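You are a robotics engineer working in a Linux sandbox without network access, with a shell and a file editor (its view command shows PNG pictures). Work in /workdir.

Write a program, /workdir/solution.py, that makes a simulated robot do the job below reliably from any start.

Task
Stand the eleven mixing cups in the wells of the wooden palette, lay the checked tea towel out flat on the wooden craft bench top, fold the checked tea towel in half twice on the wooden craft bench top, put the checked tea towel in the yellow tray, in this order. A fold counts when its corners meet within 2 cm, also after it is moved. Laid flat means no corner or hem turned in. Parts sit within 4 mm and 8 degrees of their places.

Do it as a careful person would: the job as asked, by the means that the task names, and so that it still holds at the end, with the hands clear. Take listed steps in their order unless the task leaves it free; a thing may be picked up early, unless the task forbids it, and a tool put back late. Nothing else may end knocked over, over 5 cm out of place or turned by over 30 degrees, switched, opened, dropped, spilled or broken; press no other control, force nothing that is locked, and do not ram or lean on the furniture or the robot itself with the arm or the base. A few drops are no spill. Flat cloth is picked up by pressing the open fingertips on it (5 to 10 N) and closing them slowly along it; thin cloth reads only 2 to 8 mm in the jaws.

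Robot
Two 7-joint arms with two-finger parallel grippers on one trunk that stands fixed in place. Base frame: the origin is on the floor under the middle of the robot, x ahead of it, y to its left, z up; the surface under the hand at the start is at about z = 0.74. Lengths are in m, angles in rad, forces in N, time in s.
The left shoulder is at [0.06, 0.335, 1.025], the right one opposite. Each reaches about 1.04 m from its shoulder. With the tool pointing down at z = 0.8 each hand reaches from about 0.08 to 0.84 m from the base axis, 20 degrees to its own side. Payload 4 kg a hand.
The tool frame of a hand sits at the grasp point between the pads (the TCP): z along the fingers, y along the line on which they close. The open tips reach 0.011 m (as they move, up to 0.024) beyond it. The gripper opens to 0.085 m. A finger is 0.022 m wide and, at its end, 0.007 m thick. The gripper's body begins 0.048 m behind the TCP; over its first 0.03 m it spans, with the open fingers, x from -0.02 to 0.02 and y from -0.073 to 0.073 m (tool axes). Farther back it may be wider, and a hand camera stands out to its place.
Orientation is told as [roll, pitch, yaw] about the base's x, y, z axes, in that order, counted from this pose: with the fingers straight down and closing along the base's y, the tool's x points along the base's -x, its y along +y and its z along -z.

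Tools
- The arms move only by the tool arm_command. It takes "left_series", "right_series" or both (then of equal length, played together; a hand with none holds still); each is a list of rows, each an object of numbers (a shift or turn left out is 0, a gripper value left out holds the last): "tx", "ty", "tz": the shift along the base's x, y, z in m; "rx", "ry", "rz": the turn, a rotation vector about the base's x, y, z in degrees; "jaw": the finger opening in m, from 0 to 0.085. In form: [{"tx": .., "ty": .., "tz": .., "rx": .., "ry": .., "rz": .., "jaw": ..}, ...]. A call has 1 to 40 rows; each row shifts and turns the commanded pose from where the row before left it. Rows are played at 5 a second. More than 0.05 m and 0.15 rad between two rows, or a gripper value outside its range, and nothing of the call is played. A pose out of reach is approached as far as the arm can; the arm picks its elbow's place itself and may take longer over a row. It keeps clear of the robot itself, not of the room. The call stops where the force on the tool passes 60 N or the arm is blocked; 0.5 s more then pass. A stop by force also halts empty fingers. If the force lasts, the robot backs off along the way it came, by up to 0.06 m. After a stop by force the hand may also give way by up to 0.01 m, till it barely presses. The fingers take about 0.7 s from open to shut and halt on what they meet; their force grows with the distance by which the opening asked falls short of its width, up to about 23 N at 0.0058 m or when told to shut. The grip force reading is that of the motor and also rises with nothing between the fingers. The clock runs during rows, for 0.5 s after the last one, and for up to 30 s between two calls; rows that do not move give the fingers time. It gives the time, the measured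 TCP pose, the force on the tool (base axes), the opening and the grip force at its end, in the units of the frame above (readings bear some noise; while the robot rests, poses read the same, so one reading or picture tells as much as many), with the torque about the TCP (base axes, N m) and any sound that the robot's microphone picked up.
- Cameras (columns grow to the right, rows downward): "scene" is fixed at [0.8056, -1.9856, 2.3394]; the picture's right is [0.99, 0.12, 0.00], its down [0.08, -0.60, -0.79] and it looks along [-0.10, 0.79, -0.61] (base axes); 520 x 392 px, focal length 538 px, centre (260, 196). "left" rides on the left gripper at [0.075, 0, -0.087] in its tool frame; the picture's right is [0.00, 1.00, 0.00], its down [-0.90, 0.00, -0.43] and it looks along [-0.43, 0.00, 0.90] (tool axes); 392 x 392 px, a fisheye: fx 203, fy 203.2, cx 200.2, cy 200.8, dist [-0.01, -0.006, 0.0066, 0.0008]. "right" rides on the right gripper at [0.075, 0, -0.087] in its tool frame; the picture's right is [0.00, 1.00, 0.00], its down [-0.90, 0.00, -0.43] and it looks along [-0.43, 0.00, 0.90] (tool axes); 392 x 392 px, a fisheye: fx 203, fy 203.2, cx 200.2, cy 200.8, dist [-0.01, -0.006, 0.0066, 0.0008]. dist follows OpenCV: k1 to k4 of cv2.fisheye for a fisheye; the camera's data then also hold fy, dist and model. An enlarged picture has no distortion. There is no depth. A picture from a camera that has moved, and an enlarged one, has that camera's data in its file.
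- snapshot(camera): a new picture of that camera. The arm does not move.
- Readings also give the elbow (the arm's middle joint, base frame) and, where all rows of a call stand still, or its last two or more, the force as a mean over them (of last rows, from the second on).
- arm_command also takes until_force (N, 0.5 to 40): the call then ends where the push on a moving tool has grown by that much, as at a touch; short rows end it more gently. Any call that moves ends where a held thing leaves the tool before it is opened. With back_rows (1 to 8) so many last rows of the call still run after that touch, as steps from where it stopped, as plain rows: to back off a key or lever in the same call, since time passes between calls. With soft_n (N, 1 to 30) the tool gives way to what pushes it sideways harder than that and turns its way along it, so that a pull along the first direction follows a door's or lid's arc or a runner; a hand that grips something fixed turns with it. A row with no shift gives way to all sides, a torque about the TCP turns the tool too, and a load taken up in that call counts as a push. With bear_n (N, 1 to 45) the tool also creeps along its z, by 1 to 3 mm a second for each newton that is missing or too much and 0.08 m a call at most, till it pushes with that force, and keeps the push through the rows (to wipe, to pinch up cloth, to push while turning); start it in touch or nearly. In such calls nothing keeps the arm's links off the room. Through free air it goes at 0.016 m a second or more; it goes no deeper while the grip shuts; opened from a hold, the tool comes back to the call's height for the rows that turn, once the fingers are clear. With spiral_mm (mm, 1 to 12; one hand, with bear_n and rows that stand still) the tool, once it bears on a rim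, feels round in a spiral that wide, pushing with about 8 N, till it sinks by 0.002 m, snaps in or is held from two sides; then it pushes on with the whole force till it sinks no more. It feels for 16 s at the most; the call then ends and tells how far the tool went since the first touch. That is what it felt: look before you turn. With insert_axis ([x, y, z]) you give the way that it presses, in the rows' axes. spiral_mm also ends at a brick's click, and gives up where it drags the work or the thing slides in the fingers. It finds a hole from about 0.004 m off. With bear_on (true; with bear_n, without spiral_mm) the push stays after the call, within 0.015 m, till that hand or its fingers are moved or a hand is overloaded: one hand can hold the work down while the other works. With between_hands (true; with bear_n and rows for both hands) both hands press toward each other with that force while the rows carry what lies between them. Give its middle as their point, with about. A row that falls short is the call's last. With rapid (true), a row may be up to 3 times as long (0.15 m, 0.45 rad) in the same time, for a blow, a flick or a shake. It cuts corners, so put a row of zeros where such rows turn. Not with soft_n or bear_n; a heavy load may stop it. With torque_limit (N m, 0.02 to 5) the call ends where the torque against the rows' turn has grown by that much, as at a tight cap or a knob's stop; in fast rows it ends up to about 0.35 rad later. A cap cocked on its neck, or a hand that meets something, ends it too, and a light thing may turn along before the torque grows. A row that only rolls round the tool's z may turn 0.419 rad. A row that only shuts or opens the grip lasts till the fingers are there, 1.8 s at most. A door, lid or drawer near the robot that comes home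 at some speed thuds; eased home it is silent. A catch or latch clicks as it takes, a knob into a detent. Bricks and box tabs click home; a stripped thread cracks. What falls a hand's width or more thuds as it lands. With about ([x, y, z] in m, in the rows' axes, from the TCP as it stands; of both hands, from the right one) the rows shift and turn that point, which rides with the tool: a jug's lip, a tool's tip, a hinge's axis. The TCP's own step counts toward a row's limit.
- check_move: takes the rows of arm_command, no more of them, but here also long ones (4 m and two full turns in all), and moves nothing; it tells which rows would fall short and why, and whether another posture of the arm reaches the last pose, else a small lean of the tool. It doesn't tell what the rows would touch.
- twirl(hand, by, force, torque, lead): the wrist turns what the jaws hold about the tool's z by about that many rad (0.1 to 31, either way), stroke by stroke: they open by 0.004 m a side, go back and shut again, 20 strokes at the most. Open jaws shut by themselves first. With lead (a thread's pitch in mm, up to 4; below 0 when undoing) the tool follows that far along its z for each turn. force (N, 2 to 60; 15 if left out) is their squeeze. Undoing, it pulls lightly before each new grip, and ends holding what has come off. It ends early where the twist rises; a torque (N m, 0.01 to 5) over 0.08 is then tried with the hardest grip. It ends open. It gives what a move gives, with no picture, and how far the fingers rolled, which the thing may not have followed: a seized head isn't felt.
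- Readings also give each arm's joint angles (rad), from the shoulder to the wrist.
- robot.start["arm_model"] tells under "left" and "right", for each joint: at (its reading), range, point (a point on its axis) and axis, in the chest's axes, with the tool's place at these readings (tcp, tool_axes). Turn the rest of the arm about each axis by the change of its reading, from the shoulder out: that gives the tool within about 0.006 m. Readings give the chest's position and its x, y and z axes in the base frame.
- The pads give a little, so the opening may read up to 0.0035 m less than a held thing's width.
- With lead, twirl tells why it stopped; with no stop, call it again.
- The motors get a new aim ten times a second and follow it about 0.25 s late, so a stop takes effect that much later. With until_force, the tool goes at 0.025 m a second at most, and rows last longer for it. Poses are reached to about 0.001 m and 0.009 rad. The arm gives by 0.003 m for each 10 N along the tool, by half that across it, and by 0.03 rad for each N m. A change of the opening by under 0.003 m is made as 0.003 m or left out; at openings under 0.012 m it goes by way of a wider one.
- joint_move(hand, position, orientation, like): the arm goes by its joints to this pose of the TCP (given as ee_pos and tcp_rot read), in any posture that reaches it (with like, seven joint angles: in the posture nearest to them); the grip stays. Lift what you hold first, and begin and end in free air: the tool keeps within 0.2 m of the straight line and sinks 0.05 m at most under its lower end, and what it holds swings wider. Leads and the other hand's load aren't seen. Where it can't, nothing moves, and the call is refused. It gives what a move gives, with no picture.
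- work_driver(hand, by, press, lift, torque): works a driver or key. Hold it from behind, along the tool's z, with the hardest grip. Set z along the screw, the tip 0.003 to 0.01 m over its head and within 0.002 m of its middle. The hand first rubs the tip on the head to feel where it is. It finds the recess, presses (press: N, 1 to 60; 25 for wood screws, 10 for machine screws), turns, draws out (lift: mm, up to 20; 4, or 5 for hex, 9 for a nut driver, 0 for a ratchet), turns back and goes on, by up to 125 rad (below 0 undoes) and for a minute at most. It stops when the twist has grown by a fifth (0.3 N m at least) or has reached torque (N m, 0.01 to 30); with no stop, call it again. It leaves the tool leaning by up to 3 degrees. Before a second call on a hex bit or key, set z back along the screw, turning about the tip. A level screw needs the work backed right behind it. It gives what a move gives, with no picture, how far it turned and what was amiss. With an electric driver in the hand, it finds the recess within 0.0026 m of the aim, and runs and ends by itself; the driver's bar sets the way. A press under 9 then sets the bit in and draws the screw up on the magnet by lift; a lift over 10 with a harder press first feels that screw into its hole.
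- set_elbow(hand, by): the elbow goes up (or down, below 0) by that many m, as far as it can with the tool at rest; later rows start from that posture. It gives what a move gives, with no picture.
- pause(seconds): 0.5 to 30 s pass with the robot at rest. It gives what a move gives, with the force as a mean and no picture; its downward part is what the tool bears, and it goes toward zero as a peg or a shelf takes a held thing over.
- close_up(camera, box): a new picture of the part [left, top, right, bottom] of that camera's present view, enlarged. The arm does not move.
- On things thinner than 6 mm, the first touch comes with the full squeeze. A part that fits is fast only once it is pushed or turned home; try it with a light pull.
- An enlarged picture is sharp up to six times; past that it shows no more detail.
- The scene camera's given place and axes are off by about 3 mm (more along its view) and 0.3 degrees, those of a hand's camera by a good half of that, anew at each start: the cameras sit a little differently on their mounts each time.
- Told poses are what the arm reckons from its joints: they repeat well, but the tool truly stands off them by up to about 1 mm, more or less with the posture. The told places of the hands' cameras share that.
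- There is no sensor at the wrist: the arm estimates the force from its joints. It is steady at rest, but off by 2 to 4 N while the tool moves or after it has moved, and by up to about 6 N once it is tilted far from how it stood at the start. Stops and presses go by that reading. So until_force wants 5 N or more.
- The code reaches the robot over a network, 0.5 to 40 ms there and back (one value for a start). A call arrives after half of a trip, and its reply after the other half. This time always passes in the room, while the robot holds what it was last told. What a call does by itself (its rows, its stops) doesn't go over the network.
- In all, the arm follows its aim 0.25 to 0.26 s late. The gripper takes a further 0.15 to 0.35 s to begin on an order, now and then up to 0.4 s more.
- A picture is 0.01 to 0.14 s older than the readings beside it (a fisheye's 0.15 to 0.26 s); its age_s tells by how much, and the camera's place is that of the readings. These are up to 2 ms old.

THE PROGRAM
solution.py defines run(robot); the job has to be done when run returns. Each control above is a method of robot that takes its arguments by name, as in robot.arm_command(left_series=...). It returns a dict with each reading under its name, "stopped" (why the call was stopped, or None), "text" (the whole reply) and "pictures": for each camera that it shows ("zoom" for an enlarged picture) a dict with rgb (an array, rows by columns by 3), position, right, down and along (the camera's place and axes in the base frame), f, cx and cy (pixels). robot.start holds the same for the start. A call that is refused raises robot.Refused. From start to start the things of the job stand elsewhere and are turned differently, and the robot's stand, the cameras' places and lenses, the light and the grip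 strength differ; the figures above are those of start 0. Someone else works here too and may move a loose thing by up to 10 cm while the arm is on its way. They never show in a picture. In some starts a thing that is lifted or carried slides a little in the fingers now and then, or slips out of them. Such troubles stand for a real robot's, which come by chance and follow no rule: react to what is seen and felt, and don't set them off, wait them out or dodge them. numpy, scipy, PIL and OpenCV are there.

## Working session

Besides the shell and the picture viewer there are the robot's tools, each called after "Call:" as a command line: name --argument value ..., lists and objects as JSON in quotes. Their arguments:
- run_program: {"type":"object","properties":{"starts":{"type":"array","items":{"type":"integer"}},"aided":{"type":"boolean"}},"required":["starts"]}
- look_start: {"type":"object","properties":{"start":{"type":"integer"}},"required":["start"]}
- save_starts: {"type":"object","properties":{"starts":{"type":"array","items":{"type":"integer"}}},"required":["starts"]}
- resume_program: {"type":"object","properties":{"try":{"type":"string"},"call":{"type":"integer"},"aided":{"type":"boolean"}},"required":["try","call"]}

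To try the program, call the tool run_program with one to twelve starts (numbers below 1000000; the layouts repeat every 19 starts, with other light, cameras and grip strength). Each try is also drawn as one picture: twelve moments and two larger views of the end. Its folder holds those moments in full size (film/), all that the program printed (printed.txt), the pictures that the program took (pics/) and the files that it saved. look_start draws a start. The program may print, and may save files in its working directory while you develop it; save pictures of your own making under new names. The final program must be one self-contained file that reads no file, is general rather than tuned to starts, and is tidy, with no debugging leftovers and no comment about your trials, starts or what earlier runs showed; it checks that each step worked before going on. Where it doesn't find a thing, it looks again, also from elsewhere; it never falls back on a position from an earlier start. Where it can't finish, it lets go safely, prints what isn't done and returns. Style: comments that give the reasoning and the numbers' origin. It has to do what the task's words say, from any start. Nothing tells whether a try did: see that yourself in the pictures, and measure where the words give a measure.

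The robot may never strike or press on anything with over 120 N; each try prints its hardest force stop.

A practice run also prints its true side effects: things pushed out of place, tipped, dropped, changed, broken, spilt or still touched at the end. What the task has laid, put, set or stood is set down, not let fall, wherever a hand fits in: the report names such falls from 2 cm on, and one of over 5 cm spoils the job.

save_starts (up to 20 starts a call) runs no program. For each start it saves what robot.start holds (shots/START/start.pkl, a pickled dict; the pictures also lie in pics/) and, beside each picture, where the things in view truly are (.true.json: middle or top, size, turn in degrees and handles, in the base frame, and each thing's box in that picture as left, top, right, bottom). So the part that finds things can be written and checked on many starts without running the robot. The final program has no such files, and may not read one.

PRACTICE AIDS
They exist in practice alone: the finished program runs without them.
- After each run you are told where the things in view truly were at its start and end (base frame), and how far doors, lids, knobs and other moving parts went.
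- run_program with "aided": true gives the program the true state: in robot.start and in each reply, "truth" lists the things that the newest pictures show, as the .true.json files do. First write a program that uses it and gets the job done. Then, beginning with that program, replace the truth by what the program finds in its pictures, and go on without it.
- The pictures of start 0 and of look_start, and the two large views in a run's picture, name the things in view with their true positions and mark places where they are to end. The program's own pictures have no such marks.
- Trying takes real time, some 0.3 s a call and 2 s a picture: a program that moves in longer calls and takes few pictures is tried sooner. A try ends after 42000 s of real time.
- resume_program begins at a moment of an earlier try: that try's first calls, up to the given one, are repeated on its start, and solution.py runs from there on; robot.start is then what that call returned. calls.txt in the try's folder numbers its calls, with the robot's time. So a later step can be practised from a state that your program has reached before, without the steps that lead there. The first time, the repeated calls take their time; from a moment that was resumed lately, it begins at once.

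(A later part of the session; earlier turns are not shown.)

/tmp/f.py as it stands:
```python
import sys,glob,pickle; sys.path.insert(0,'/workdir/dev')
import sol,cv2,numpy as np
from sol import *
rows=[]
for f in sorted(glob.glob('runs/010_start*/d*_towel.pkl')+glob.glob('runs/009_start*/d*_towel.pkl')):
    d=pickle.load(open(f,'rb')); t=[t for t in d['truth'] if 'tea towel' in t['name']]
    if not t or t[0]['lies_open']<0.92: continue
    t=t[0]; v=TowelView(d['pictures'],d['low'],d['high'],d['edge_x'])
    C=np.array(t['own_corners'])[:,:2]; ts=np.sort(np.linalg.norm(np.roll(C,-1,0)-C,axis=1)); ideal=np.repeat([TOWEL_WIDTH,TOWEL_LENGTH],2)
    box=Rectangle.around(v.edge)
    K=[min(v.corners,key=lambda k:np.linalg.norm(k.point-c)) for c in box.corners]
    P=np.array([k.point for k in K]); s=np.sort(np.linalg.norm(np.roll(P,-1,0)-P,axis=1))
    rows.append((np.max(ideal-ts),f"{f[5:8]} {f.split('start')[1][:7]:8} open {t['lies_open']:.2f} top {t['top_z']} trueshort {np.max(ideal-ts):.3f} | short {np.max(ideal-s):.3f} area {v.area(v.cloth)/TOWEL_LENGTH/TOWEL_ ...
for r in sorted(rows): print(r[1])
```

```bash
cd /workdir && cat dev/hooks.py dev/y11.py dev/y7.py dev/y3.py dev/build.py dev/l614.sh
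```

```text
# ---- dev hooks ----
import time as _time, pickle as _pickle
_T0=_time.time(); _LOG=open('log.txt','a',buffering=1); DEV=dict(t=0,calls=0,truth=[],n=0)
np.set_printoptions(precision=4,suppress=True,linewidth=200,legacy='1.25')
def log(*a):
    print(f"[{DEV['calls']} {DEV['t']:.0f}s {_time.time()-_T0:.0f}r]",*[round(x,4) if isinstance(x,float) else x for x in a],file=_LOG)
def dev_call(c,args,r):
    DEV['calls']+=1; DEV['t']=r.get('t',DEV['t'])
    if r.get('truth'): DEV['truth']=r['truth']
    x=[f'{k}: {v}' for k,v in r.items() if 'out of reach' in k or 'fall short' in k or 'sound' in k or 'hear' in k]
    if r.get('left_elbow',[0,0])[1]>max(DEV.get('el',0)+0.02,0.40): DEV['el']=r['left_elbow'][1]; log('  ELBOW y',DEV['el'])
    if r['stopped'] or x and c!='set_elbow': log('  !!',c,(r['stopped'] or '')[:110],*[s[:200] for s in x])
def true_thing(name):
    return next((t for t in DEV['truth'] if name in t['name']),None)
def log_towel(tag=''):
    t=true_thing('tea towel')
    if t: log('  TRUE',tag,t['own_corners'],t['lies_open'],t['top_z'])
def dump(tag,**data):
    DEV['n']+=1; _pickle.dump(dict(data,truth=DEV['truth']),open(f"d{DEV['n']:03d}_{tag}.pkl",'wb'))
def show(tag,view,lines=(),texts=()):
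    DEV['n']+=1; im=view.rgb[...,::-1].copy()
    px=lambda p: np.round((np.asarray(p)[...,:2]-view.low)[...,::-1]/view.cell).astype(np.int32)
    for pts,col in lines: cv2.polylines(im,[px(pts)],False,col,1,cv2.LINE_AA)
    for p,s in texts:
        for col,th in(((0,0,0),3),((255,255,255),1)): cv2.putText(im,s,tuple(int(v) for v in np.minimum(px(p)+4,[im.shape[1]-8*len(s),im.shape[0]-3])),0,0.45,col,th)
    cv2.imwrite(f"v{DEV['n']:03d}_{tag}_{DEV['calls']}.jpg",im)
def scene_shot(arms,p,r=0.3):
    try: scene_shot_(arms,p,r)
    except Exception as e: log('no scene shot',repr(e)[:60])
def scene_shot_(arms,p,r=0.3):
    if 'sc' not in DEV: DEV['sc']=arms.robot.start['pictures'].get('scene') or arms.call('snapshot',camera='scene')['pictures']['scene']
    c=DEV['sc']; u,v=project(c,p); w=c['f']*r/camera_coordinates(c,p)[2]
    rep=arms.call('close_up',camera='scene',box=[float(x) for x in(max(0,u-w*1.3),max(0,v-w),min(520,u+w*1.3),min(392,v+w))])
    DEV['n']+=1; cv2.imwrite(f"v{DEV['n']:03d}_scene_{DEV['calls']}.jpg",rep['pictures']['zoom']['rgb'][...,::-1])
def hand_shot(arms,h,tag,box=(110,130,290,310)):
    rep=arms.call('close_up',camera=h,box=np.clip(box,0,392).tolist())
    DEV['n']+=1; cv2.imwrite(f"v{DEV['n']:03d}_{tag}_{DEV['calls']}.jpg",rep['pictures']['zoom']['rgb'][...,::-1])
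def dev_towel(view,pictures,lane,tag='towel'):
    dump(tag,pictures=pictures,low=view.low,high=view.xy[-1,-1],edge_x=lane.edge_x); DEV['n']-=1
    C=view.corners; t=true_thing('tea towel')
    L=[([k.point+0.02*k.hems[0],k.point,k.point+0.02*k.hems[1]],(0,160,0) if k.real else (0,255,255)) for k in C]
    L+=[([e.point+0.006*e.hems[1] for e in h.ends],(255,128,0)) for h in view.hems]
    if t: L+=[([np.array(q[:2])+0.004*direction(a) for a in range(0,361,45)],(255,0,0)) for q in t['own_corners']]
    show(tag,view,L,[(k.point,f'{k.stripes.count(1)}:{k.misfit:.2f}') for k in C if k.misfit<0.45])
    log('look',[(k.point.round(3).tolist(),k.stripes.count(1),round(k.misfit,2)) for k in C if k.misfit<0.45],'hems',list({(id(h.ends[0])):round(h.length/CHECK,1) for h in view.hems[::-1]}.values())); log_towel()
import os as _os
START=int(__import__('re').findall(r'start(\d+)',_os.getcwd())[0]) if 'start' in _os.getcwd() else -1
RNG=np.random.default_rng(abs(START))
class OutOfTime(Exception): pass
def dev_budget():
    if _time.time()-_T0>DEV.get('budget',1e9): raise OutOfTime()
def true_cups(): return [t for t in DEV['truth'] if 'mixing' in t['name']]
def dev_true_cup(cup):
    T=sorted(true_cups(),key=lambda t:np.linalg.norm(t['centre']-cup.centre))
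    if T: log('  ERR',((cup.centre-T[0]['centre'])*1000).round(1),round(cup.tilt),T[0]['tilt'])
def dev_gap(view,body,box):
    t=true_thing('tea towel'); g=None
    if t:
        C=np.array(t['own_corners']); D=np.linalg.norm(C[:,None]-C,axis=-1)*1000; g=np.sort(D[np.triu_indices(4,1)]).round()[[0,1] if view.share>0.4 else [0,2,5]]
    log('RESULT',g,'share',round(view.share,3),'body',(body*1000).round(),'box',(box*1000).round())
def dev_cups_result(eyes,cups):
    if not DEV['truth']: return log('CUPS done')
    eyes.snapshot('right'); tp=true_thing('palette')
    W=well_centres(Rectangle(np.array(tp['centre'][:2]),tp['yaw'],PALETTE_SIZE) if tp else cups.palette); T=true_cups()
    log('CUPS',len(T),bool(tp),max(np.linalg.norm(t['centre'][:2]-W,axis=1).min() for t in T),sorted({t['centre'][2] for t in T}),max(t['tilt'] for t in T))
def both_shots(arms,tag):
    for h in HANDS: hand_shot(arms,h,tag,(100,120,300,320))
    log_towel(tag)
OPT=dict(over=[0.03,0.037],depth3=[0.03,0.04],tipw=[0.04,0.055])
def dev_choice(k):
    o=OPT[k]; v=o[RNG.integers(len(o))]
    if len(o)>1: log('  VARIANT',k,v)
    return v
# resume experiments on 027_start614 call 105 (flat towel)
def setup(robot):
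    global _T0
    _T0=_time.time()
    eyes=Eyes(Arms(robot)); arms=eyes.arms
    eyes.cast={'right':np.array([0.0791,0.1072]),'left':np.array([0.051,0.0786])}
    for h in HANDS: arms.resync(h,-45*SIDE[h]); eyes.snapshot(h)
    job=TowelJob.__new__(TowelJob); job.eyes=eyes; job.done=set()
    job.lane=Lane(0.35,-0.1965,Rectangle(np.array([0.5495,0.4246]),0,TRAY_SIZE)); job.hands=ClothHands(eyes,job.lane)
    job.tray_home=Rectangle(np.array([0.5501,0.2801]),4.3,TRAY_SIZE); job.tray_aside=job.lane.tray
    DEV['arms']=arms
    return job
def run(robot):
    import traceback
    try: experiment(setup(robot))
    except Exception: log('CRASH',traceback.format_exc()[-700:])
def experiment(job):
    job.may_start_afresh=lambda:False
    packet=job.fold(job.hands.look()); job.check_folds(packet)

# towel only on the layouts with no cup in the lane (starts >= 600), else the whole job
_run=run
def run(robot):
    import traceback
    DEV['budget']=BUDGET
    try:
        if START>=600 and START%19 in (1,2,4,5,6,8,9,11,16,18):
            eyes=Eyes(Arms(robot))
            for h in HANDS[::-1]: eyes.arms.go_home(h); eyes.balance(h)
            eyes.arms.move({"left": resting_pose("left")}, rapid=True)
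            board,view=find_board(eyes)
            DEV['towel']=TowelJob(eyes,board,near_edge(view),set()); DEV['towel'].do()
        else: _run(robot)
        log('DONE')
    except OutOfTime: log('END budget')
    except Exception: log('CRASH',traceback.format_exc()); raise
BUDGET=3200

_run=run
def run(robot):
    import traceback
    DEV['budget']=BUDGET
    try:
        _run(robot); log('JOB END')
        while _time.time()-_T0<BUDGET-1800: DEV['towel'].do()
    except OutOfTime: log('END budget')
    except Exception: log('CRASH',traceback.format_exc()); raise
BUDGET=7000
import sys,glob
parts=[open(f).read().strip('\n') for f in sorted(glob.glob('/workdir/src/p*.py'))]
s='\n\n\n'.join(parts)+'\n'
if sys.argv[1:]==['final']:
    s=''.join(l for l in s.splitlines(True) if not l.rstrip().endswith('# DEV'))
else:
    open('/workdir/dev/sol.py','w').write(s+open('/workdir/dev/hooks.py').read().replace("open('log.txt','a',buffering=1)","__import__('sys').stdout"))
    s+=open('/workdir/dev/hooks.py').read()+''.join(open(f).read() for f in sys.argv[1:])
compile(s,'solution.py','exec')
open('/workdir/solution.py','w').write(s)
cd /workdir; d=$(ls -d runs/*_start614 | tail -1); date; grep -v "\] look\| tips " $d/log.txt | sed 's/array//g' | cut -c1-230; python3 dev/flow.py ${1:-0.6} $d/v*.jpg
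```

```bash
cd /workdir && for f in p0_head p1_arms p2_views p3_bench p4_cups_seen p5_cups_job p9_run; do diff src_bak9/$f.py src/$f.py; done; diff src_bak9/p7_towel_hands.py src/p7_towel_hands.py; cat src/p2_views.py | sed -n 95,160p
```

```text
177c177
<     def move(self, paths, jaw=None, step=ROW_SHIFT, rapid=False, **options):
---
>     def move(self, paths, jaw=(), step=ROW_SHIFT, rapid=False, **options):
187,189c187,189
<             width = jaw.get(hand) if isinstance(jaw, dict) else jaw
<             if width is not None:
<                 rows[hand][0]["jaw"] = float(width)
---
>             widths = jaw.get(hand, ()) if isinstance(jaw, dict) else jaw
>             for row, width in zip(rows[hand], np.atleast_1d(widths)):
>                 row["jaw"] = float(width)
21c21,22
<         spare = max(self.lane.right_y + LANE_WIDTH + TRAY_SIZE[1] / 2 - tray.centre[1], 0)
---
>         left_y = max(self.lane.right_y + LANE_WIDTH, TOWEL_WIDTH / 2 + 0.04)
>         spare = max(left_y + TRAY_SIZE[1] / 2 - tray.centre[1], 0)
53,54c54
<         beside = [view.box.centre[0], view.edge[:, 1].max() + 0.09 + TRAY_SIZE[1] / 2]
<         self.move_tray(Rectangle(np.array(beside), 0.0, TRAY_SIZE))
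---
>         self.move_tray(self.lane.ledge)
68a69,79
>     def fold(self, view):
>         hands, lane = self.hands, self.lane
>         spot = turn_lengthwise(hands, TopLayer.of_flat(view))
>         hands.look(spot)  # DEV
>         self.move_tray(lane.ledge)
>         strip = fold_once(hands, TopLayer.of_flat(hands.look(spot)))
>         spot = np.array([lane.hem_x + TOWEL_LENGTH / 4, lane.left_y - 0.06])
>         strip = strip.seen_in(hands.look(spot, 0.35, CLOTH_Z + LAYER))
>         strip.fills_its_size(); scene_shot(hands.arms, at_height(spot, BENCH_Z), 0.17)  # DEV
>         return fold_again(hands, strip)
> 
76,79c87
<         strip = fold_once(self.hands, TopLayer.of_flat(view))
<         if not strip.fills_its_size():
<             raise Trouble("the corners of the first fold do not meet")
<         packet = fold_again(self.hands, strip)
---
>         packet = self.fold(view)
34a35,47
>     @property
>     def hem_x(self):
>         """Where the open side of the folded towel belongs. Nearer the robot, the right wrist
>         would have to bend through straight in the second fold."""
>         return max(self.edge_x + 0.037, 0.385)
> 
>     @property
>     def ledge(self):
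>         """Where the tray stands for the folds: clear of the towel's width, no further left than
>         the right hand reaches when tilted, and so that the first fold is drawn along its rim."""
>         wall = max(self.right_y + TOWEL_WIDTH + 0.03, 0.115)
>         return Rectangle(np.array([self.hem_x + 0.068, wall + TRAY_SIZE[1] / 2]), 0.0, TRAY_SIZE)
> 
105c118
<     """A pleat right across the towel, which both hands move as one piece and lay along a way."""
---
>     """A pleat, fold or hem right across the towel, which both hands move as one piece along a way."""
107c120
<     def __init__(self, grips, way):
---
>     def __init__(self, grips, line, way):
110,111c123,124
<         # It turns square to the way; in doubt so that the left hand comes to the left.
<         angle = wrap(bearing(grips[0].point - grips[1].point), 90)
---
>         # Its line turns square to the way; in doubt so that the left hand comes to the left.
>         angle = wrap(bearing(line), wrap(bearing(grips[0].point - grips[1].point), 90), 180)
118c131
<         roll = Rotation.from_rotvec(tilt * np.cross(UP, at_height(self.way, 0)), degrees=True)
---
>         roll = Rotation.from_rotvec(np.cross(UP, at_height(tilt * self.way, 0)), degrees=True)
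120,121c133,134
<         corner = FINGER_WIDTH / 2 * abs(axes[2, 0])
<         tip = at_height(middle, BENCH_Z + height + corner) + turn.apply(at_height(grip.point - self.middle, 0))
---
>         tip = at_height(middle, BENCH_Z + height + abs(axes[2, 0]) * FINGER_WIDTH / 2)
>         tip += turn.apply(at_height(grip.point - self.middle, 0))
182,183c195
<     def can_pinch(self, grips, onward=None):
<         """Whether the hands can take these grips, and go on along paths."""
---
>     def can_pinch(self, grips):
192,193d203
<         for hand, path in (onward or {}).items():
<             paths[hand] += path
203,205c213,216
<     def slide(self, grips, *shifts):
<         """Press the open tips on the cloth and slide it: it clings to them better than to the
<         bench. Each of the shifts holds one vector for each grip, counted from its start."""
---
>     def slide(self, grips, paths):
>         """Press the open tips on the cloth and slide it along paths: it clings to them better
>         than to the bench."""
>         arms = self.arms
207,212c218,222
<         hands = [grip.hand for grip in grips]
<         self.arms.set_jaws(hands, *[grips[0].opening] * 3, bear_n=6)
<         self.arms.move({hand: [shifted(self.arms.aim[hand], *shift) for shift in path]
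<                         for hand, *path in zip(hands, *shifts)}, step=0.015, bear_n=6)
<         log('slid', [self.arms.force(h) for h in hands])  # DEV
<         self.arms.shift(hands, z=0.08)
---
>         arms.set_jaws(HANDS, *[grips[0].opening] * 3, bear_n=6)
>         arms.move({hand: [shifted(pose, z=arms.aim[hand][2] - pose[2]) for pose in paths[hand]]
>                    for hand in HANDS}, step=0.015, bear_n=6)
>         log('slid', [arms.force(h) for h in HANDS])  # DEV
>         arms.shift(HANDS, z=0.08)
228,230c238,240
<     def pinch(self, grips):
<         """Press the open tips on the cloth and shut them slowly. At a hem the hand moves inward
<         as they shut, so that the inner finger stands still and pins the towel where it lies."""
---
>     def gather(self, grips, gap):
>         """Press the open tips on the cloth and shut them slowly to a gap. At a hem the hand moves
>         inward as they shut, so that the inner finger stands still and pins the towel where it lies."""
233c243
<         steps = round(max(grip.opening for grip in grips) / 0.005)
---
>         steps = round((max(grip.opening for grip in grips) - gap) / 0.005)
237c247
<             widths = np.linspace(grip.opening, 0, steps + 1)[1:]
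---
>             widths = np.linspace(grip.opening, gap, steps + 1)[1:]
239c249
<             shift = at_height(grip.inward * grip.opening / 2 / steps, -0.0001)
---
>             shift = at_height(grip.inward * (grip.opening - gap) / 2 / steps, -0.0001)
241c251
<             series[f"{grip.hand}_series"] = [{"jaw": grip.opening}] * pressing + closing + [{"jaw": 0}] * 3
---
>             series[f"{grip.hand}_series"] = [{"jaw": grip.opening}] * pressing + closing + [{"jaw": gap}] * 3
245d254
<             self.held[grip.hand] = grip
249a259,264
> 
>     def pinch(self, grips):
>         """Take up a pleat with each grip."""
>         arms = self.arms
>         self.gather(grips, 0.0)
>         self.held.update({grip.hand: grip for grip in grips})
277c292
<     def plan_ridge(self, ends, opening, way, stations):
---
>     def plan_ridge(self, ends, opening, way, stations, left_flip):
279,281c294,297
<         are to take it through the stations without touching each other."""
<         for leans in sorted(itertools.product(range(0, 40, 10), repeat=2), key=np.linalg.norm):
<             for order, flips in itertools.product((1, -1), itertools.product((1, -1), repeat=2)):
---
>         are to take it through the stations without touching each other. A hand's flip is 1 with
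>         its camera towards the other hand, else -1."""
>         for leans in sorted(itertools.product((0, 10, 20, 30, -10), repeat=2), key=np.linalg.norm):
>             for order, *flips in itertools.product((1, -1), [left_flip], (1, -1)):
286,289c302,305
<                     grips.append(Grip(hand, point, along, np.zeros(2), opening, heading=heading, lean=flip * lean))
<                 ridge = Ridge(grips, way)
<                 if ridge.can_follow([(ridge.middle, 0, 0, 0), *stations]) \
<                         and self.can_pinch(grips, ridge.paths(stations)):
---
>                     grips.append(Grip(hand, point, along, np.zeros(2), opening,
>                                       heading=heading, lean=flip * lean))
>                 ridge = Ridge(grips, ends[0] - ends[1], way)
>                 if ridge.can_follow(stations) and self.arms.can_move(ridge.paths(stations)):
308,309c324,341
<     def carry(self, ridge, stations):
<         self.arms.move(ridge.paths(stations), step=0.02)
---
>     def scoop(self, ridge, stations):
>         """Take a hem that sticks out into the air by its faces. The stations lead from above it
>         till the lower fingers have lifted it."""
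>         arms = self.arms
>         arms.move(ridge.paths(stations[:1]), jaw=ridge.grips[0].opening, rapid=True)
>         if not arms.move(ridge.paths(stations[1:2]), until_force=10):
>             arms.move(ridge.paths(stations[:1]))
>             raise Slipped("the fingers met something on their way under the hem")
>         both_shots(arms, 'down')  # DEV
>         arms.move(ridge.paths(stations[2:]), step=0.005)
>         both_shots(arms, 'up')  # DEV
>         arms.set_jaws(HANDS, 0.02, 0, 0)
>         self.held = {grip.hand: grip for grip in ridge.grips}
>         both_shots(arms, 'shut'); log('scooped', [(arms.opening(h), arms.force(h), self.tip(h)) for h in HANDS])  # DEV
>         self.check_hold()
> 
>     def carry(self, paths):
>         self.arms.move(paths, step=0.02)
313,314c345,346
<     def leave(self, ridge):
<         """Open the jaws a little and draw them off forwards, so that the ridge tips over that way."""
---
>     def leave(self, way, rise=0.025):
>         """Open the jaws a little and draw the hands off along a way, so that what they held tips over that way."""
316,318c348,350
<         self.held.clear()
<         self.arms.move({hand: [shifted(self.arms.aim[hand], *ahead * ridge.way, up)
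<                                for ahead, up in ((0.04, 0.025), (0.06, 0.09))] for hand in HANDS}, step=0.015)
---
>         self.held = {}
>         self.arms.move({hand: [shifted(self.arms.aim[hand], *ahead * way, up)
>                                for ahead, up in ((0.04, rise), (0.06, 0.09))] for hand in HANDS}, step=0.015)

    def at_level(self, xy, z):
        """Where something that shows at a point of this plane is, if its height is z."""
        return along_ray(self.eye, at_height(xy, self.z), z)[..., :2]


class Eyes:
    """The hand cameras."""

    def __init__(self, arms):
        self.arms = arms
        self.mount_error = {hand: np.zeros(3) for hand in HANDS}  # in the tool frame
        self.cast = {hand: np.zeros(2) for hand in HANDS}
        self.last = {}  # each camera's last snapshot, and the pose that it was taken at

    def balance(self, hand):
        """Find the colour cast, of up to 0.1, while the hand looks down on the bench: most of
        what is a little red and yellow there is the bench itself."""
        x, y = self.arms.pose(hand)[:2]
        view = TopView([self.snapshot(hand)], (x - 0.05, y - 0.4), (x + 0.4, y + 0.4), BENCH_Z, 0.004)
        warm = view.seen & (view.redness > 0) & (view.yellowness > 0.1) & (view.yellowness < 0.45)
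        self.cast[hand] += np.median([view.redness[warm], view.yellowness[warm]], axis=1) - WOOD_COLOUR
        log('cast', hand, self.cast[hand])  # DEV

    def corrected(self, hand, picture):
        error = tool_axes(self.arms.pose(hand)) @ self.mount_error[hand]
        return dict(picture, position=np.asarray(picture["position"]) - error, cast=self.cast[hand])

    def snapshot(self, hand):
        self.arms.settle()
        picture = self.corrected(hand, self.arms.call("snapshot", camera=hand)["pictures"][hand])
        self.last[hand] = picture, self.arms.pose(hand)
        return picture

    def close_up(self, hand, low, high, z):
        """An enlarged picture of a level rectangle. The camera rides on the tool, so any
        earlier snapshot tells where in the present view that lies."""
        self.arms.settle()
        (picture, then), now = self.last[hand], self.arms.pose(hand)
        corners = at_height(list(itertools.product(*zip(low, high))), z)
        in_tool = (corners - now[:3]) @ tool_axes(now)
        pixels = project(picture, then[:3] + in_tool @ tool_axes(then).T)
        size = picture["rgb"].shape[0]
        first = np.clip(pixels.min(axis=0), 0, size - 20)
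        last = np.clip(pixels.max(axis=0), first + 20, size)
        reply = self.arms.call("close_up", camera=hand, box=[*first.tolist(), *last.tolist()])
        return self.corrected(hand, reply["pictures"]["zoom"])

    def tiles(self, hand, low, high, z, count=2):
        """Close-ups that cover a level rectangle in count x count parts."""
        size = np.subtract(high, low) / count
        return [self.close_up(hand, low + size * tile, low + size * tile + size, z)
                for tile in itertools.product(range(count), repeat=2)]


def viewing_pose(hand, xy, height, heading=0.0):
    """The pose with the camera this high above a point of the bench. With the fingers down
    it sees 31 degrees to either side along the heading, and far more across it."""
    return reaching_pose(hand, at_height(xy, BENCH_Z + height), heading, CAMERA_IN_TOOL)


def resting_pose(hand, heading=0.0):
    """Out of the other hand's way and sight."""
    return tool_pose([0.42, 0.34 if hand == "left" else -0.42, 1.03], heading)
```

```bash
cd /workdir && ls runs | tail -14; for s in 614 670 674; do echo == $s; grep -v "\] look\| tips " runs/061_start$s/log.txt | sed 's/array//g' | cut -c1-200 | awk '/FLAT/{print; exit} {print}' | (head -8; echo ...; tail -6); done; cat dev/mock.py | head -80
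```

```text
059_start658
060_start658
061_start614
061_start619
061_start666
061_start667
061_start669
061_start670
061_start671
061_start673
061_start674
061_start676
061_start681
061_start683
== 614
[3 9s 12r] cast right [0.0792 0.1071]
[6 18s 23r] cast left [0.051  0.0785]
[10 21s 27r] green board Rectangle(centre=([ 0.5603, -0.3322]), angle=0.0, size=(0.3435, 0.2655))
[13 23s 32r] green board Rectangle(centre=([ 0.5603, -0.3323]), angle=0.0, size=(0.34499993896484377, 0.26399993896484375))
[17 28s 39r] yellow tray Rectangle(centre=([0.5491, 0.2812]), angle=4.513988018035889, size=(0.2634172058105469, 0.21340179443359375))
[20 30s 42r] yellow tray Rectangle(centre=([0.5504, 0.2802]), angle=4.3682780265808105, size=(0.2633057861328125, 0.2137834014892578))
[24 33s 46r] yellow tray Rectangle(centre=([0.5503, 0.2799]), angle=4.316027641296387, size=(0.26336422729492187, 0.2137223663330078))
[27 36s 50r] follow tray [-0.0033 -0.0039  0.2522]
...
== 670
[3 8s 11r] cast right [-0.0245  0.0305]
[6 17s 19r] cast left [-0.0452 -0.024 ]
[10 19s 23r] green board Rectangle(centre=([ 0.5122, -0.4275]), angle=0.0, size=(0.34349993896484377, 0.26399993896484375))
[13 22s 27r] green board Rectangle(centre=([ 0.513 , -0.4283]), angle=0.0, size=(0.3435, 0.26550003051757814))
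[17 27s 33r] yellow tray Rectangle(centre=([0.5058, 0.2228]), angle=12.804265022277832, size=(0.2688042297363281, 0.2186070556640625))
[20 30s 37r] yellow tray Rectangle(centre=([0.505 , 0.2232]), angle=12.907408714294434, size=(0.26926980590820315, 0.21870556640625))
[24 34s 43r] yellow tray Rectangle(centre=([0.5053, 0.2235]), angle=12.804265975952148, size=(0.269336181640625, 0.21874003601074218))
[27 38s 47r] follow tray [-0.0014  0.0013 -0.0104]
...
== 674
[3 9s 11r] cast right [0.0408 0.0495]
[6 18s 20r] cast left [0.029  0.0356]
[10 20s 24r] green board Rectangle(centre=([ 0.462 , -0.4283]), angle=0.0, size=(0.342, 0.2625))
[13 22s 27r] green board Rectangle(centre=([ 0.462, -0.429]), angle=0.0, size=(0.342, 0.2625))
[17 27s 33r] yellow tray Rectangle(centre=([0.4321, 0.1912]), angle=2.4895529747009277, size=(0.2651191101074219, 0.21768565368652343))
[20 30s 37r] yellow tray Rectangle(centre=([0.4321, 0.1884]), angle=2.6630008220672607, size=(0.266049560546875, 0.21656819152832033))
[24 34s 42r] yellow tray Rectangle(centre=([0.4324, 0.1892]), angle=2.6837759017944336, size=(0.26647305297851565, 0.21714437866210937))
[27 37s 46r] follow tray [-0.0019 -0.0027  0.038 ]
...
# smoke test: python3 dev/mock.py START [flat|heap]  (runs /workdir/solution.py on a crude kinematic mock)
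import sys,os,pickle,numpy as np,cv2,shutil
from scipy.spatial.transform import Rotation as Rot
sys.path[:0]=['/workdir','/workdir/dev']; import kin,json
S=int(sys.argv[1]); MODE=sys.argv[2] if len(sys.argv)>2 else 'heap'
d=f'/tmp/mock_start{S}'; shutil.rmtree(d,ignore_errors=True); os.makedirs(d); os.chdir(d)
import solution as so
T=kin.layout(S%19); B=np.array(T['cup board']['centre'][:2]); R0=np.diag([-1.,1,-1])
class Robot:
    class Refused(Exception): pass
    def __init__(s):
        s.start=pickle.load(open(f'/workdir/shots/{S%19}/start.pkl','rb')); s.t=0; s.lays=0
        s.p={h:np.array(s.start[h+'_ee_pos']) for h in so.HANDS}; s.R={h:R0.copy() for h in so.HANDS}; s.w={h:0.085 for h in so.HANDS}; s.held={h:None for h in so.HANDS}
        s.tray=so.Rectangle(np.array(T['towel tray']['top'][:2]),T['towel tray']['yaw']+90,(0.27,0.22))
        s.cups=[dict(t,centre=np.array(t['centre'])) for t in json.load(open(f'/workdir/shots/{S%19}/pics/000_scene.true.json'))['things'] if 'mixing' in t['name']]
        s.stage=0
    def towel(s):
        m=np.array([max(B[0]-0.16,0.38)+0.1434,B[1]+0.39]); L,W=0.3904,0.2928; q=np.array([0.385+L/4,max(B[1]+0.135+0.323,0.115)+0.03-W/2])
        return [so.Rectangle(m-[0,0.15],40,(0.16,0.13)),so.Rectangle(m,40,(0.25,0.2)),so.Rectangle(m,0,(L,W)),so.Rectangle(m,92,(L,W)),so.Rectangle(np.array([0.565,min(m[1],q[1]-0.048)]),2,(L,W)),so.Rectangle(q,92,(W,L/2)),so.Rectangle(q-[0,0.073],2,(L/2,W/2)),so.Rectangle(s.tray.centre,s.tray.angle,(L/2,W/2))][min(s.stage,7)]
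    def truth(s): return [dict(c,centre=c['centre'].tolist()) for c in s.cups]+[dict(name='wooden palette',centre=[B[0]+0.09,B[1],0.758],yaw=-90),dict(name='tea towel',own_corners=so.at_height(s.towel().corners,0.741).round(3).tolist(),lies_open=1,top_z=0.74)]
    def read(s):
        r=dict(t=s.t,stopped=None,text='',pictures={})
        for h in so.HANDS: r.update({h+'_ee_pos':s.p[h].tolist(),h+'_tcp_rot':Rot.from_matrix(s.R[h]@R0.T).as_euler('xyz').tolist(),h+'_gripper_width':s.w[h],h+'_wrist_force':[0,0,0],h+'_joint angles':[0]*7,h+'_elbow':(so.SHOULDER[h]+so.elbow_offset(s.p[h]-0.31*s.R[h][:,2]-so.SHOULDER[h])).tolist()})
        return r
    def pause(s,seconds): assert 0.5<=seconds<=30; s.t+=seconds; return s.read()
    def track(s,k):
        from t_elbow import chain
        if not hasattr(s,'q'): s.q={h:np.array([0,0.2,0,1.6,0,1.3,0.]) for h in so.HANDS}
        p={h:s.p[h].copy() for h in so.HANDS}; R=dict(s.R); cl=9; m={h:[0,0,9,0,0,-9] for h in so.HANDS}
        for i in range(max(len(v) for q,v in k.items() if 'series' in q)):
            balls=[]
            for h in so.HANDS:
                r=k.get(h+'_series',[{}]*40)[i]; p[h]=p[h]+[r.get(q,0) for q in('tx','ty','tz')]; R[h]=Rot.from_rotvec(np.radians([r.get(q,0) for q in('rx','ry','rz')])).as_matrix()@R[h]
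                for _ in range(5):
                    a,b,P,A=chain(h,s.q[h]); s.q[h]=s.q[h]+np.linalg.pinv(np.vstack([np.cross(A,a-P).T,A.T]))@np.r_[p[h]-a,Rot.from_matrix(R[h]@b.T).as_rotvec()]
                w=p[h]-0.31*R[h][:,2]; q=s.q[h]; J=[p[h]-0.05*R[h][:,2],w,P[3],so.SHOULDER[h]]; balls.append(np.vstack([p[h]+R[h]@[0.05,0,-0.1],*(np.linspace(a,b,12) for a,b in zip(J,J[1:]))]))
                o=m[h]; m[h]=[max(o[0],np.linalg.norm(w-so.SHOULDER[h])),max(o[1],abs(q[4])),min(o[2],q[5]),max(o[3],q[5]),max(o[4],abs(q[6])),max(o[5],P[3][1])]
            cl=min(cl,np.linalg.norm(balls[0][:,None]-balls[1],axis=-1).min()-0.09)
        print(so.DEV['calls']+1,'clear %.3f'%cl,*[f"| {h[0]} {(p[h]+0.024*R[h][:,2]).round(3)} span,q5,q6,q6,q7,ely {np.round(m[h],2)}" for h in so.HANDS if h+'_series' in k])
    def set_elbow(s,hand,by): print('SET_ELBOW',hand); return s.read()
    def check_move(s,**k): json.dumps(k); return dict(stopped=None)
    def joint_move(s,hand,position,orientation,like=None): s.p[hand]=np.array(position); s.R[hand]=Rot.from_euler('xyz',orientation).as_matrix()@R0; s.t+=7; return s.read()
    def arm_command(s,**k):
        if os.environ.get('KIN'): s.track(k)
        json.dumps(k); m=3 if k.get('rapid') else 1; n={len(v) for q,v in k.items() if 'series' in q}; assert len(n)==1 and 1<=max(n)<=40; s.t+=0.5+0.2*max(n); rel=False
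        for h in so.HANDS:
            for r in k.get(h+'_series',[]):
                dp=np.array([r.get(q,0) for q in('tx','ty','tz')]); dr=np.radians([r.get(q,0) for q in('rx','ry','rz')])
                assert np.linalg.norm(dp)<=0.05*m and np.linalg.norm(dr)<=0.15*m,r
                s.p[h]=s.p[h]+dp; s.R[h]=Rot.from_rotvec(dr).as_matrix()@s.R[h]; g=s.p[h]+s.R[h][:,2]*0.016
                if s.held[h]=='tray': s.tray.angle+=np.degrees(dr[2]); s.tray.centre=g[:2]+0.108*s.tray.leftward[0]
                elif isinstance(s.held[h],dict): s.held[h]['centre']=g-[0,0,0.005]
                if 'jaw' in r:
                    assert 0<=r['jaw']<=0.085
                    c=min(s.cups,key=lambda c:np.linalg.norm(c['centre']-g))
                    if s.held[h] is None:
                        s.w[h]=r['jaw']
                        if r['jaw']<0.033 and np.linalg.norm(c['centre']-g)<0.012: s.held[h]=c; s.w[h]=0.033
                        elif r["jaw"]<0.002 and g[2]<0.79: s.held[h]='tray' if abs(s.tray.outside(g))<0.01 and g[2]<0.766 else 'cloth'; s.w[h]=0.003
                    elif r['jaw']>s.w[h]:
                        if isinstance(s.held[h],dict): s.held[h]['tilt']=0
                        s.stage=max(s.stage,3*(MODE=='flat' and s.held[h]=='tray')); rel|=s.held[h]=='cloth'; s.held[h]=None; s.w[h]=r['jaw']
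        s.stage+=rel or (s.stage==3 and 'bear_n' in k and abs(sum(r.get('rz',0) for r in k.get('left_series',[])))>45)
        return s.read()
    def render(s,h,xy,**cam):
        A=s.R[h]@np.array([[0,1,0],[-0.903,0,-0.43],[-0.43,0,0.903]]).T; e=s.p[h]+s.R[h]@[0.075,0,-0.087]; D=xy@A.T
        at=lambda z: e[:2]+D[...,:2]*((z-e[2])/np.minimum(D[...,2],-1e-6))[...,None]
        im=np.zeros(D.shape)+[60,58,62]; P=at(0.74); im[(P[...,0]>B[0]-0.21)&(P[...,1]<B[1]+1.02)]=[190,170,140]
        im[so.Rectangle(B,0,(0.35,0.27)).outside(at(0.751))<0]=[70,92,84]; im[s.tray.outside(at(0.764))<0]=[200,160,30]
        tw=s.towel(); P=at(0.742); U=(P-tw.corners[0])@tw.axes.T; m=tw.outside(P)<0; im[m]=np.array([[185,180,170],[175,144,136],[140,60,57]])[((U%0.0488)<0.0145).sum(-1)][m]
        pal=so.Rectangle(B+[0.09,0],90,(0.21,0.148)); P=at(0.765); im[pal.outside(P)<0]=[205,170,130]
        for w in so.well_centres(pal): im[np.linalg.norm(P-w,axis=-1)<0.017]=[150,120,88]
        for c in s.cups:
            for hh in np.linspace(0,0.026,9): im[np.linalg.norm(at(c['centre'][2]-0.013+hh)-c['centre'][:2],axis=-1)<0.015+hh/13]=[120,125,118]
            if c['centre'][2]+0.03<e[2]: r=np.linalg.norm(at(c['centre'][2]+0.013)-c['centre'][:2],axis=-1); im[r<0.017]=[205,200,192]; im[r<0.0147]=[140,136,130]
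        im=cv2.GaussianBlur(im,(0,0),0.7)+np.random.normal(0,1,im.shape)
        return dict(cam,rgb=np.uint8(im),position=e,right=A[:,0],down=A[:,1],along=A[:,2])
    def snapshot(s,camera):
        u,v=np.meshgrid((np.arange(392)-200)/203,(np.arange(392)-200)/203); r=np.hypot(u,v)+1e-9
        return dict(stopped=None,truth=s.truth(),pictures={camera:s.render(camera,np.dstack([u/r*np.sin(r),v/r*np.sin(r),np.cos(r)]),f=203,fy=203,cx=200,cy=200,dist=[0,0,0,0],model='fisheye')})
```

```bash
cd /workdir && ls runs/061_start614 | head -60; grep -n "TRUE" runs/061_start614/log.txt | cut -c1-200 | head -40; sed -n 100,108p runs/061_start614/calls.txt | cut -c1-150; grep "yellow tray\|FLAT\|edge" runs/061_start614/log.txt | cut -c1-200; cat dev/t_ridge.py
```

```text
calls.txt
d001_towel.pkl
d002_towel.pkl
d003_towel.pkl
d004_towel.pkl
d005_towel.pkl
d006_towel.pkl
d007_towel.pkl
d008_towel.pkl
d016_towel.pkl
d017_towel.pkl
d018_towel.pkl
d019_towel.pkl
d020_towel.pkl
d021_towel.pkl
d022_towel.pkl
d023_towel.pkl
d024_towel.pkl
d025_towel.pkl
d026_towel.pkl
d027_towel.pkl
d028_towel.pkl
d029_towel.pkl
d030_towel.pkl
d038_towel.pkl
film
film.png
log.txt
pics
printed.txt
solution.py
v001_towel_43.jpg
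v002_towel_59.jpg
v003_towel_76.jpg
v004_towel_92.jpg
v005_towel_105.jpg
v006_towel_118.jpg
v007_towel_141.jpg
v008_towel_157.jpg
v009_scene_158.jpg
v010_down_162.jpg
v011_down_163.jpg
v012_up_165.jpg
v013_up_166.jpg
v014_shut_168.jpg
v015_shut_169.jpg
v016_towel_207.jpg
v017_towel_222.jpg
v018_towel_239.jpg
v019_towel_255.jpg
v020_towel_266.jpg
v021_towel_281.jpg
v022_towel_298.jpg
v023_towel_314.jpg
v024_towel_327.jpg
v025_towel_341.jpg
v026_towel_354.jpg
v027_towel_367.jpg
v028_towel_380.jpg
v029_towel_403.jpg
11:[43 52s 76r]   TRUE  [[0.531, -0.104, 0.741], [0.517, 0.024, 0.741], [0.614, 0.053, 0.741], [0.62, -0.137, 0.741]] 0.29 0.797
16:[51 70s 228r]   TRUE hang [[0.725, 0.249, 0.88], [0.775, 0.247, 1.108], [0.766, 0.118, 1.197], [0.74, 0.215, 0.914]] 0.1 1.256
18:[59 78s 314r]   TRUE  [[0.582, 0.107, 0.741], [0.464, -0.132, 0.741], [0.399, -0.226, 0.843], [0.578, -0.008, 0.751]] 0.32 0.893
23:[66 94s 499r]   TRUE  [[0.325, 0.304, 1.144], [0.335, -0.035, 0.989], [0.358, -0.195, 1.105], [0.333, 0.138, 0.972]] 0.15 1.155
24:[67 99s 550r]   TRUE laid [[0.696, 0.298, 0.771], [0.566, -0.037, 0.742], [0.696, -0.196, 0.741], [0.53, 0.149, 0.741]] 0.44 0.781
26:[76 108s 576r]   TRUE  [[0.71, 0.3, 0.742], [0.568, -0.03, 0.742], [0.686, -0.188, 0.742], [0.529, 0.159, 0.741]] 0.51 0.77
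30:[83 127s 732r]   TRUE laid [[0.613, 0.232, 0.741], [0.564, -0.158, 0.741], [0.372, -0.15, 0.745], [0.371, 0.226, 0.741]] 0.78 0.767
32:[92 134s 754r]   TRUE  [[0.613, 0.232, 0.741], [0.564, -0.158, 0.741], [0.358, -0.154, 0.741], [0.351, 0.231, 0.741]] 0.82 0.768
36:[105 147s 798r]   TRUE  [[0.689, 0.232, 0.741], [0.691, -0.159, 0.741], [0.406, -0.172, 0.741], [0.395, 0.218, 0.741]] 0.98 0.75
44:[118 163s 859r]   TRUE  [[0.381, 0.122, 0.741], [0.76, 0.035, 0.741], [0.611, -0.22, 0.741], [0.371, -0.166, 0.741]] 0.83 0.791
49:[141 191s 906r]   TRUE  [[0.381, 0.122, 0.741], [0.76, 0.035, 0.741], [0.611, -0.22, 0.741], [0.371, -0.166, 0.741]] 0.83 0.791
56:[147 214s 1072r]   TRUE carried [[0.243, 0.109, 0.775], [0.311, 0.139, 0.77], [0.273, -0.074, 0.721], [0.261, -0.123, 0.83]] 0.13 0.967
58:[148 219s 1128r]   TRUE carried [[0.381, 0.104, 0.75], [0.394, 0.121, 0.741], [0.334, -0.074, 0.742], [0.447, -0.145, 0.741]] 0.45 0.784
60:[157 229s 1160r]   TRUE  [[0.381, 0.104, 0.751], [0.394, 0.121, 0.741], [0.334, -0.074, 0.742], [0.445, -0.144, 0.741]] 0.47 0.784
66:[163 236s 1175r]   TRUE down [[0.381, 0.091, 0.753], [0.394, 0.109, 0.741], [0.334, -0.074, 0.742], [0.445, -0.144, 0.741]] 0.45 0.781
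67:[166 237s 1189r]   TRUE up [[0.382, 0.08, 0.754], [0.395, 0.099, 0.741], [0.334, -0.074, 0.742], [0.445, -0.144, 0.741]] 0.44 0.785
68:[169 240s 1210r]   TRUE shut [[0.382, 0.08, 0.754], [0.395, 0.099, 0.741], [0.334, -0.074, 0.742], [0.445, -0.145, 0.741]] 0.44 0.78
81:[207 281s 1378r]   TRUE  [[0.392, 0.176, 0.76], [0.412, 0.24, 0.741], [0.337, 0.023, 0.743], [0.443, -0.055, 0.741]] 0.46 0.775
86:[214 296s 1496r]   TRUE hang [[0.794, 0.239, 1.015], [0.818, 0.236, 0.892], [0.816, 0.181, 0.985], [0.718, 0.207, 1.151]] 0.15 1.257
88:[222 303s 1562r]   TRUE  [[0.543, -0.047, 0.751], [0.563, -0.023, 0.741], [0.528, -0.125, 0.741], [0.359, -0.131, 0.77]] 0.26 0.877
93:[229 327s 1820r]   TRUE  [[0.33, 0.182, 1.138], [0.318, 0.187, 1.098], [0.32, 0.089, 0.974], [0.282, -0.034, 1.046]] 0.19 1.159
94:[230 331s 1879r]   TRUE laid [[0.698, 0.178, 0.767], [0.663, 0.186, 0.741], [0.524, 0.076, 0.745], [0.594, -0.055, 0.741]] 0.32 0.789
96:[239 339s 1913r]   TRUE  [[0.698, 0.18, 0.769], [0.66, 0.18, 0.741], [0.522, 0.079, 0.745], [0.596, -0.065, 0.741]] 0.35 0.784
102:[247 362s 2039r]   TRUE hang [[0.73, 0.253, 1.029], [0.789, 0.132, 1.024], [0.747, 0.14, 1.226], [0.751, 0.144, 1.106]] 0.11 1.249
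104:[255 370s 2115r]   TRUE  [[0.457, 0.005, 0.744], [0.482, -0.148, 0.741], [0.389, -0.21, 0.882], [0.469, -0.134, 0.743]] 0.18 0.885
107:[266 383s 2199r]   TRUE  [[0.55, 0.027, 0.746], [0.635, -0.056, 0.741], [0.764, 0.186, 0.754], [0.666, -0.009, 0.75]] 0.27 0.8
112:[273 401s 2348r]   TRUE hang [[0.691, 0.242, 0.865], [0.724, 0.164, 1.212], [0.681, 0.215, 1.033], [0.848, 0.184, 0.839]] 0.13 1.237
114:[281 409s 2407r]   TRUE  [[0.531, 0.104, 0.741], [0.363, -0.199, 0.849], [0.425, -0.051, 0.742], [0.643, 0.103, 0.751]] 0.35 0.877
119:[288 430s 2608r]   TRUE  [[0.311, 0.173, 0.977], [0.323, -0.183, 1.103], [0.328, -0.007, 0.959], [0.359, 0.297, 1.143]] 0.16 1.161
120:[289 435s 2668r]   TRUE laid [[0.529, 0.175, 0.741], [0.678, -0.181, 0.741], [0.529, -0.013, 0.742], [0.723, 0.278, 0.771]] 0.46 0.793
122:[298 441s 2696r]   TRUE  [[0.523, 0.178, 0.741], [0.697, -0.157, 0.741], [0.529, -0.016, 0.741], [0.715, 0.277, 0.741]] 0.52 0.77
126:[305 460s 2861r]   TRUE laid [[0.376, 0.224, 0.748], [0.373, -0.147, 0.741], [0.533, -0.175, 0.741], [0.604, 0.2, 0.756]] 0.73 0.773
128:[314 467s 2888r]   TRUE  [[0.378, 0.236, 0.744], [0.363, -0.145, 0.741], [0.535, -0.175, 0.741], [0.604, 0.2, 0.756]] 0.77 0.774
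132:[327 480s 2951r]   TRUE  [[0.404, 0.226, 0.742], [0.412, -0.164, 0.741], [0.689, -0.159, 0.741], [0.683, 0.224, 0.754]] 0.96 0.754
136:[341 496s 2994r]   TRUE  [[0.404, 0.226, 0.742], [0.412, -0.164, 0.741], [0.689, -0.159, 0.741], [0.687, 0.229, 0.751]] 0.96 0.753
141:[354 508s 3037r]   TRUE  [[0.46, 0.227, 0.742], [0.464, -0.164, 0.741], [0.75, -0.156, 0.741], [0.745, 0.232, 0.751]] 0.97 0.751
146:[367 520s 3076r]   TRUE  [[0.399, 0.232, 0.742], [0.398, -0.159, 0.741], [0.688, -0.158, 0.741], [0.687, 0.233, 0.751]] 1.0 0.751
154:[380 535s 3129r]   TRUE  [[0.357, -0.161, 0.743], [0.731, -0.194, 0.741], [0.768, 0.089, 0.741], [0.384, 0.123, 0.751]] 0.96 0.755
159:[403 561s 3171r]   TRUE  [[0.357, -0.161, 0.743], [0.731, -0.194, 0.741], [0.768, 0.089, 0.741], [0.384, 0.123, 0.751]] 0.96 0.755
166:[409 587s 3351r]   TRUE carried [[0.256, -0.123, 0.776], [0.258, -0.125, 0.777], [0.3, 0.144, 0.766], [0.266, 0.143, 0.771]] 0.11 0.967
100 147.3 s pause
101 147.3 s snapshot
102 147.5 s close_up
103 147.5 s close_up
104 147.5 s close_up
105 147.6 s close_up
106 148.1 s check_move
107 151.6 s arm_command
108 153.7 s arm_command
[17 28s 39r] yellow tray Rectangle(centre=array([0.5491, 0.2812]), angle=4.513988018035889, size=(0.2634172058105469, 0.21340179443359375))
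[20 30s 42r] yellow tray Rectangle(centre=array([0.5504, 0.2802]), angle=4.3682780265808105, size=(0.2633057861328125, 0.2137834014892578))
[24 33s 46r] yellow tray Rectangle(centre=array([0.5503, 0.2799]), angle=4.316027641296387, size=(0.26336422729492187, 0.2137223663330078))
[36 47s 66r] yellow tray Rectangle(centre=array([0.5512, 0.4246]), angle=0.0, size=(0.2625, 0.21299996948242186))
[105 147s 798r] FLAT
[122 171s 867r] yellow tray Rectangle(centre=array([0.5512, 0.4246]), angle=0.0, size=(0.261, 0.213))
[134 186s 897r] yellow tray Rectangle(centre=array([0.45  , 0.2355]), angle=0.0, size=(0.26699993896484375, 0.21299995422363283))
[177 251s 1254r] yellow tray Rectangle(centre=array([0.4477, 0.2132]), angle=2.254574775695801, size=(0.2673479919433594, 0.21454638671875))
[188 263s 1319r] yellow tray Rectangle(centre=array([0.4535, 0.2895]), angle=-0.5405197143554688, size=(0.267723876953125, 0.2181270751953125))
[200 277s 1371r] yellow tray Rectangle(centre=array([0.5519, 0.424 ]), angle=-0.46205902099609375, size=(0.26239471435546874, 0.21316242980957031))
[367 520s 3076r] FLAT
[384 542s 3136r] yellow tray Rectangle(centre=array([0.5511, 0.424 ]), angle=0.0, size=(0.2625, 0.213))
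[396 556s 3161r] yellow tray Rectangle(centre=array([0.4515, 0.2341]), angle=-0.4658050537109375, size=(0.26634481811523436, 0.21783424377441407))
[439 625s 3553r] yellow tray Rectangle(centre=array([0.4518, 0.227 ]), angle=0.6030912399291992, size=(0.2654537048339844, 0.21458285522460938))
[451 640s 3668r] yellow tray Rectangle(centre=array([0.5527, 0.4246]), angle=0.0, size=(0.2625, 0.21299996948242186))
import sys,os; sys.path.insert(0,'/workdir/dev'); os.chdir('/tmp')
from sol import *; import sol
print(wrist_angles('right',tool_pose([0.45,-0.2,0.95],0)),wrist_angles('right',tool_pose([0.45,-0.2,0.95],90)))
class H(ClothHands):
    def __init__(s,lane): s.lane=lane
    def can_pinch(s,g,o=None): return True
    def plan_ridge(s,*a):
        R=ClothHands.plan_ridge(s,*a); P=R.paths([(R.middle,0,0,0)]+a[3]); A=np.array([[wrist_angles(h,p) for p in P[h]] for h in HANDS])
        raise Trouble(' '.join(f"{g.hand[0]}{g.point[0]:.2f}/{g.heading:.0f}/{g.lean}" for g in R.grips)+f" b{A[...,0].min():.0f} t{abs(A[...,1]).max():.0f}")
class V:
    def __init__(s,c,a,size):
        s.box=Rectangle(np.array(c),a,size); s.centre=s.box.centre
        s.outer_corners=[Corner(p,None,None,0) for p in sorted(s.box.corners,key=lambda p:bearing(p-s.box.centre))]
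    def hem_middle(s,a,b): return (a.point+b.point)/2
L,W=TOWEL_LENGTH,TOWEL_WIDTH
for ex in(0.2,0.35):
  for ry in(-0.345,-0.29,-0.24,-0.195):
    lane=Lane(ex,ry,None); h=H(lane); x=max(ex+0.02,0.35)+L/4+0.003; ye=max(ry+0.21,-0.08)+0.033; lane.tray=Rectangle(np.array([x,ye+0.2]),0,TRAY_SIZE); out=[]
    for f,v in((fold_once,V(lane.place(W),90,(L,W))),(fold_once,V(lane.place(L),0,(L,W))),(fold_again,V([x,max(ry+0.035+W/2,-0.04)],90,(W,L/2))),(put_in_tray,V([x,ye-W/4],0,(L/2,W/2)))):
        try: f(h,v)
        except Trouble as t: out.append(str(t))
    print(ex,ry,' | '.join(out))
```

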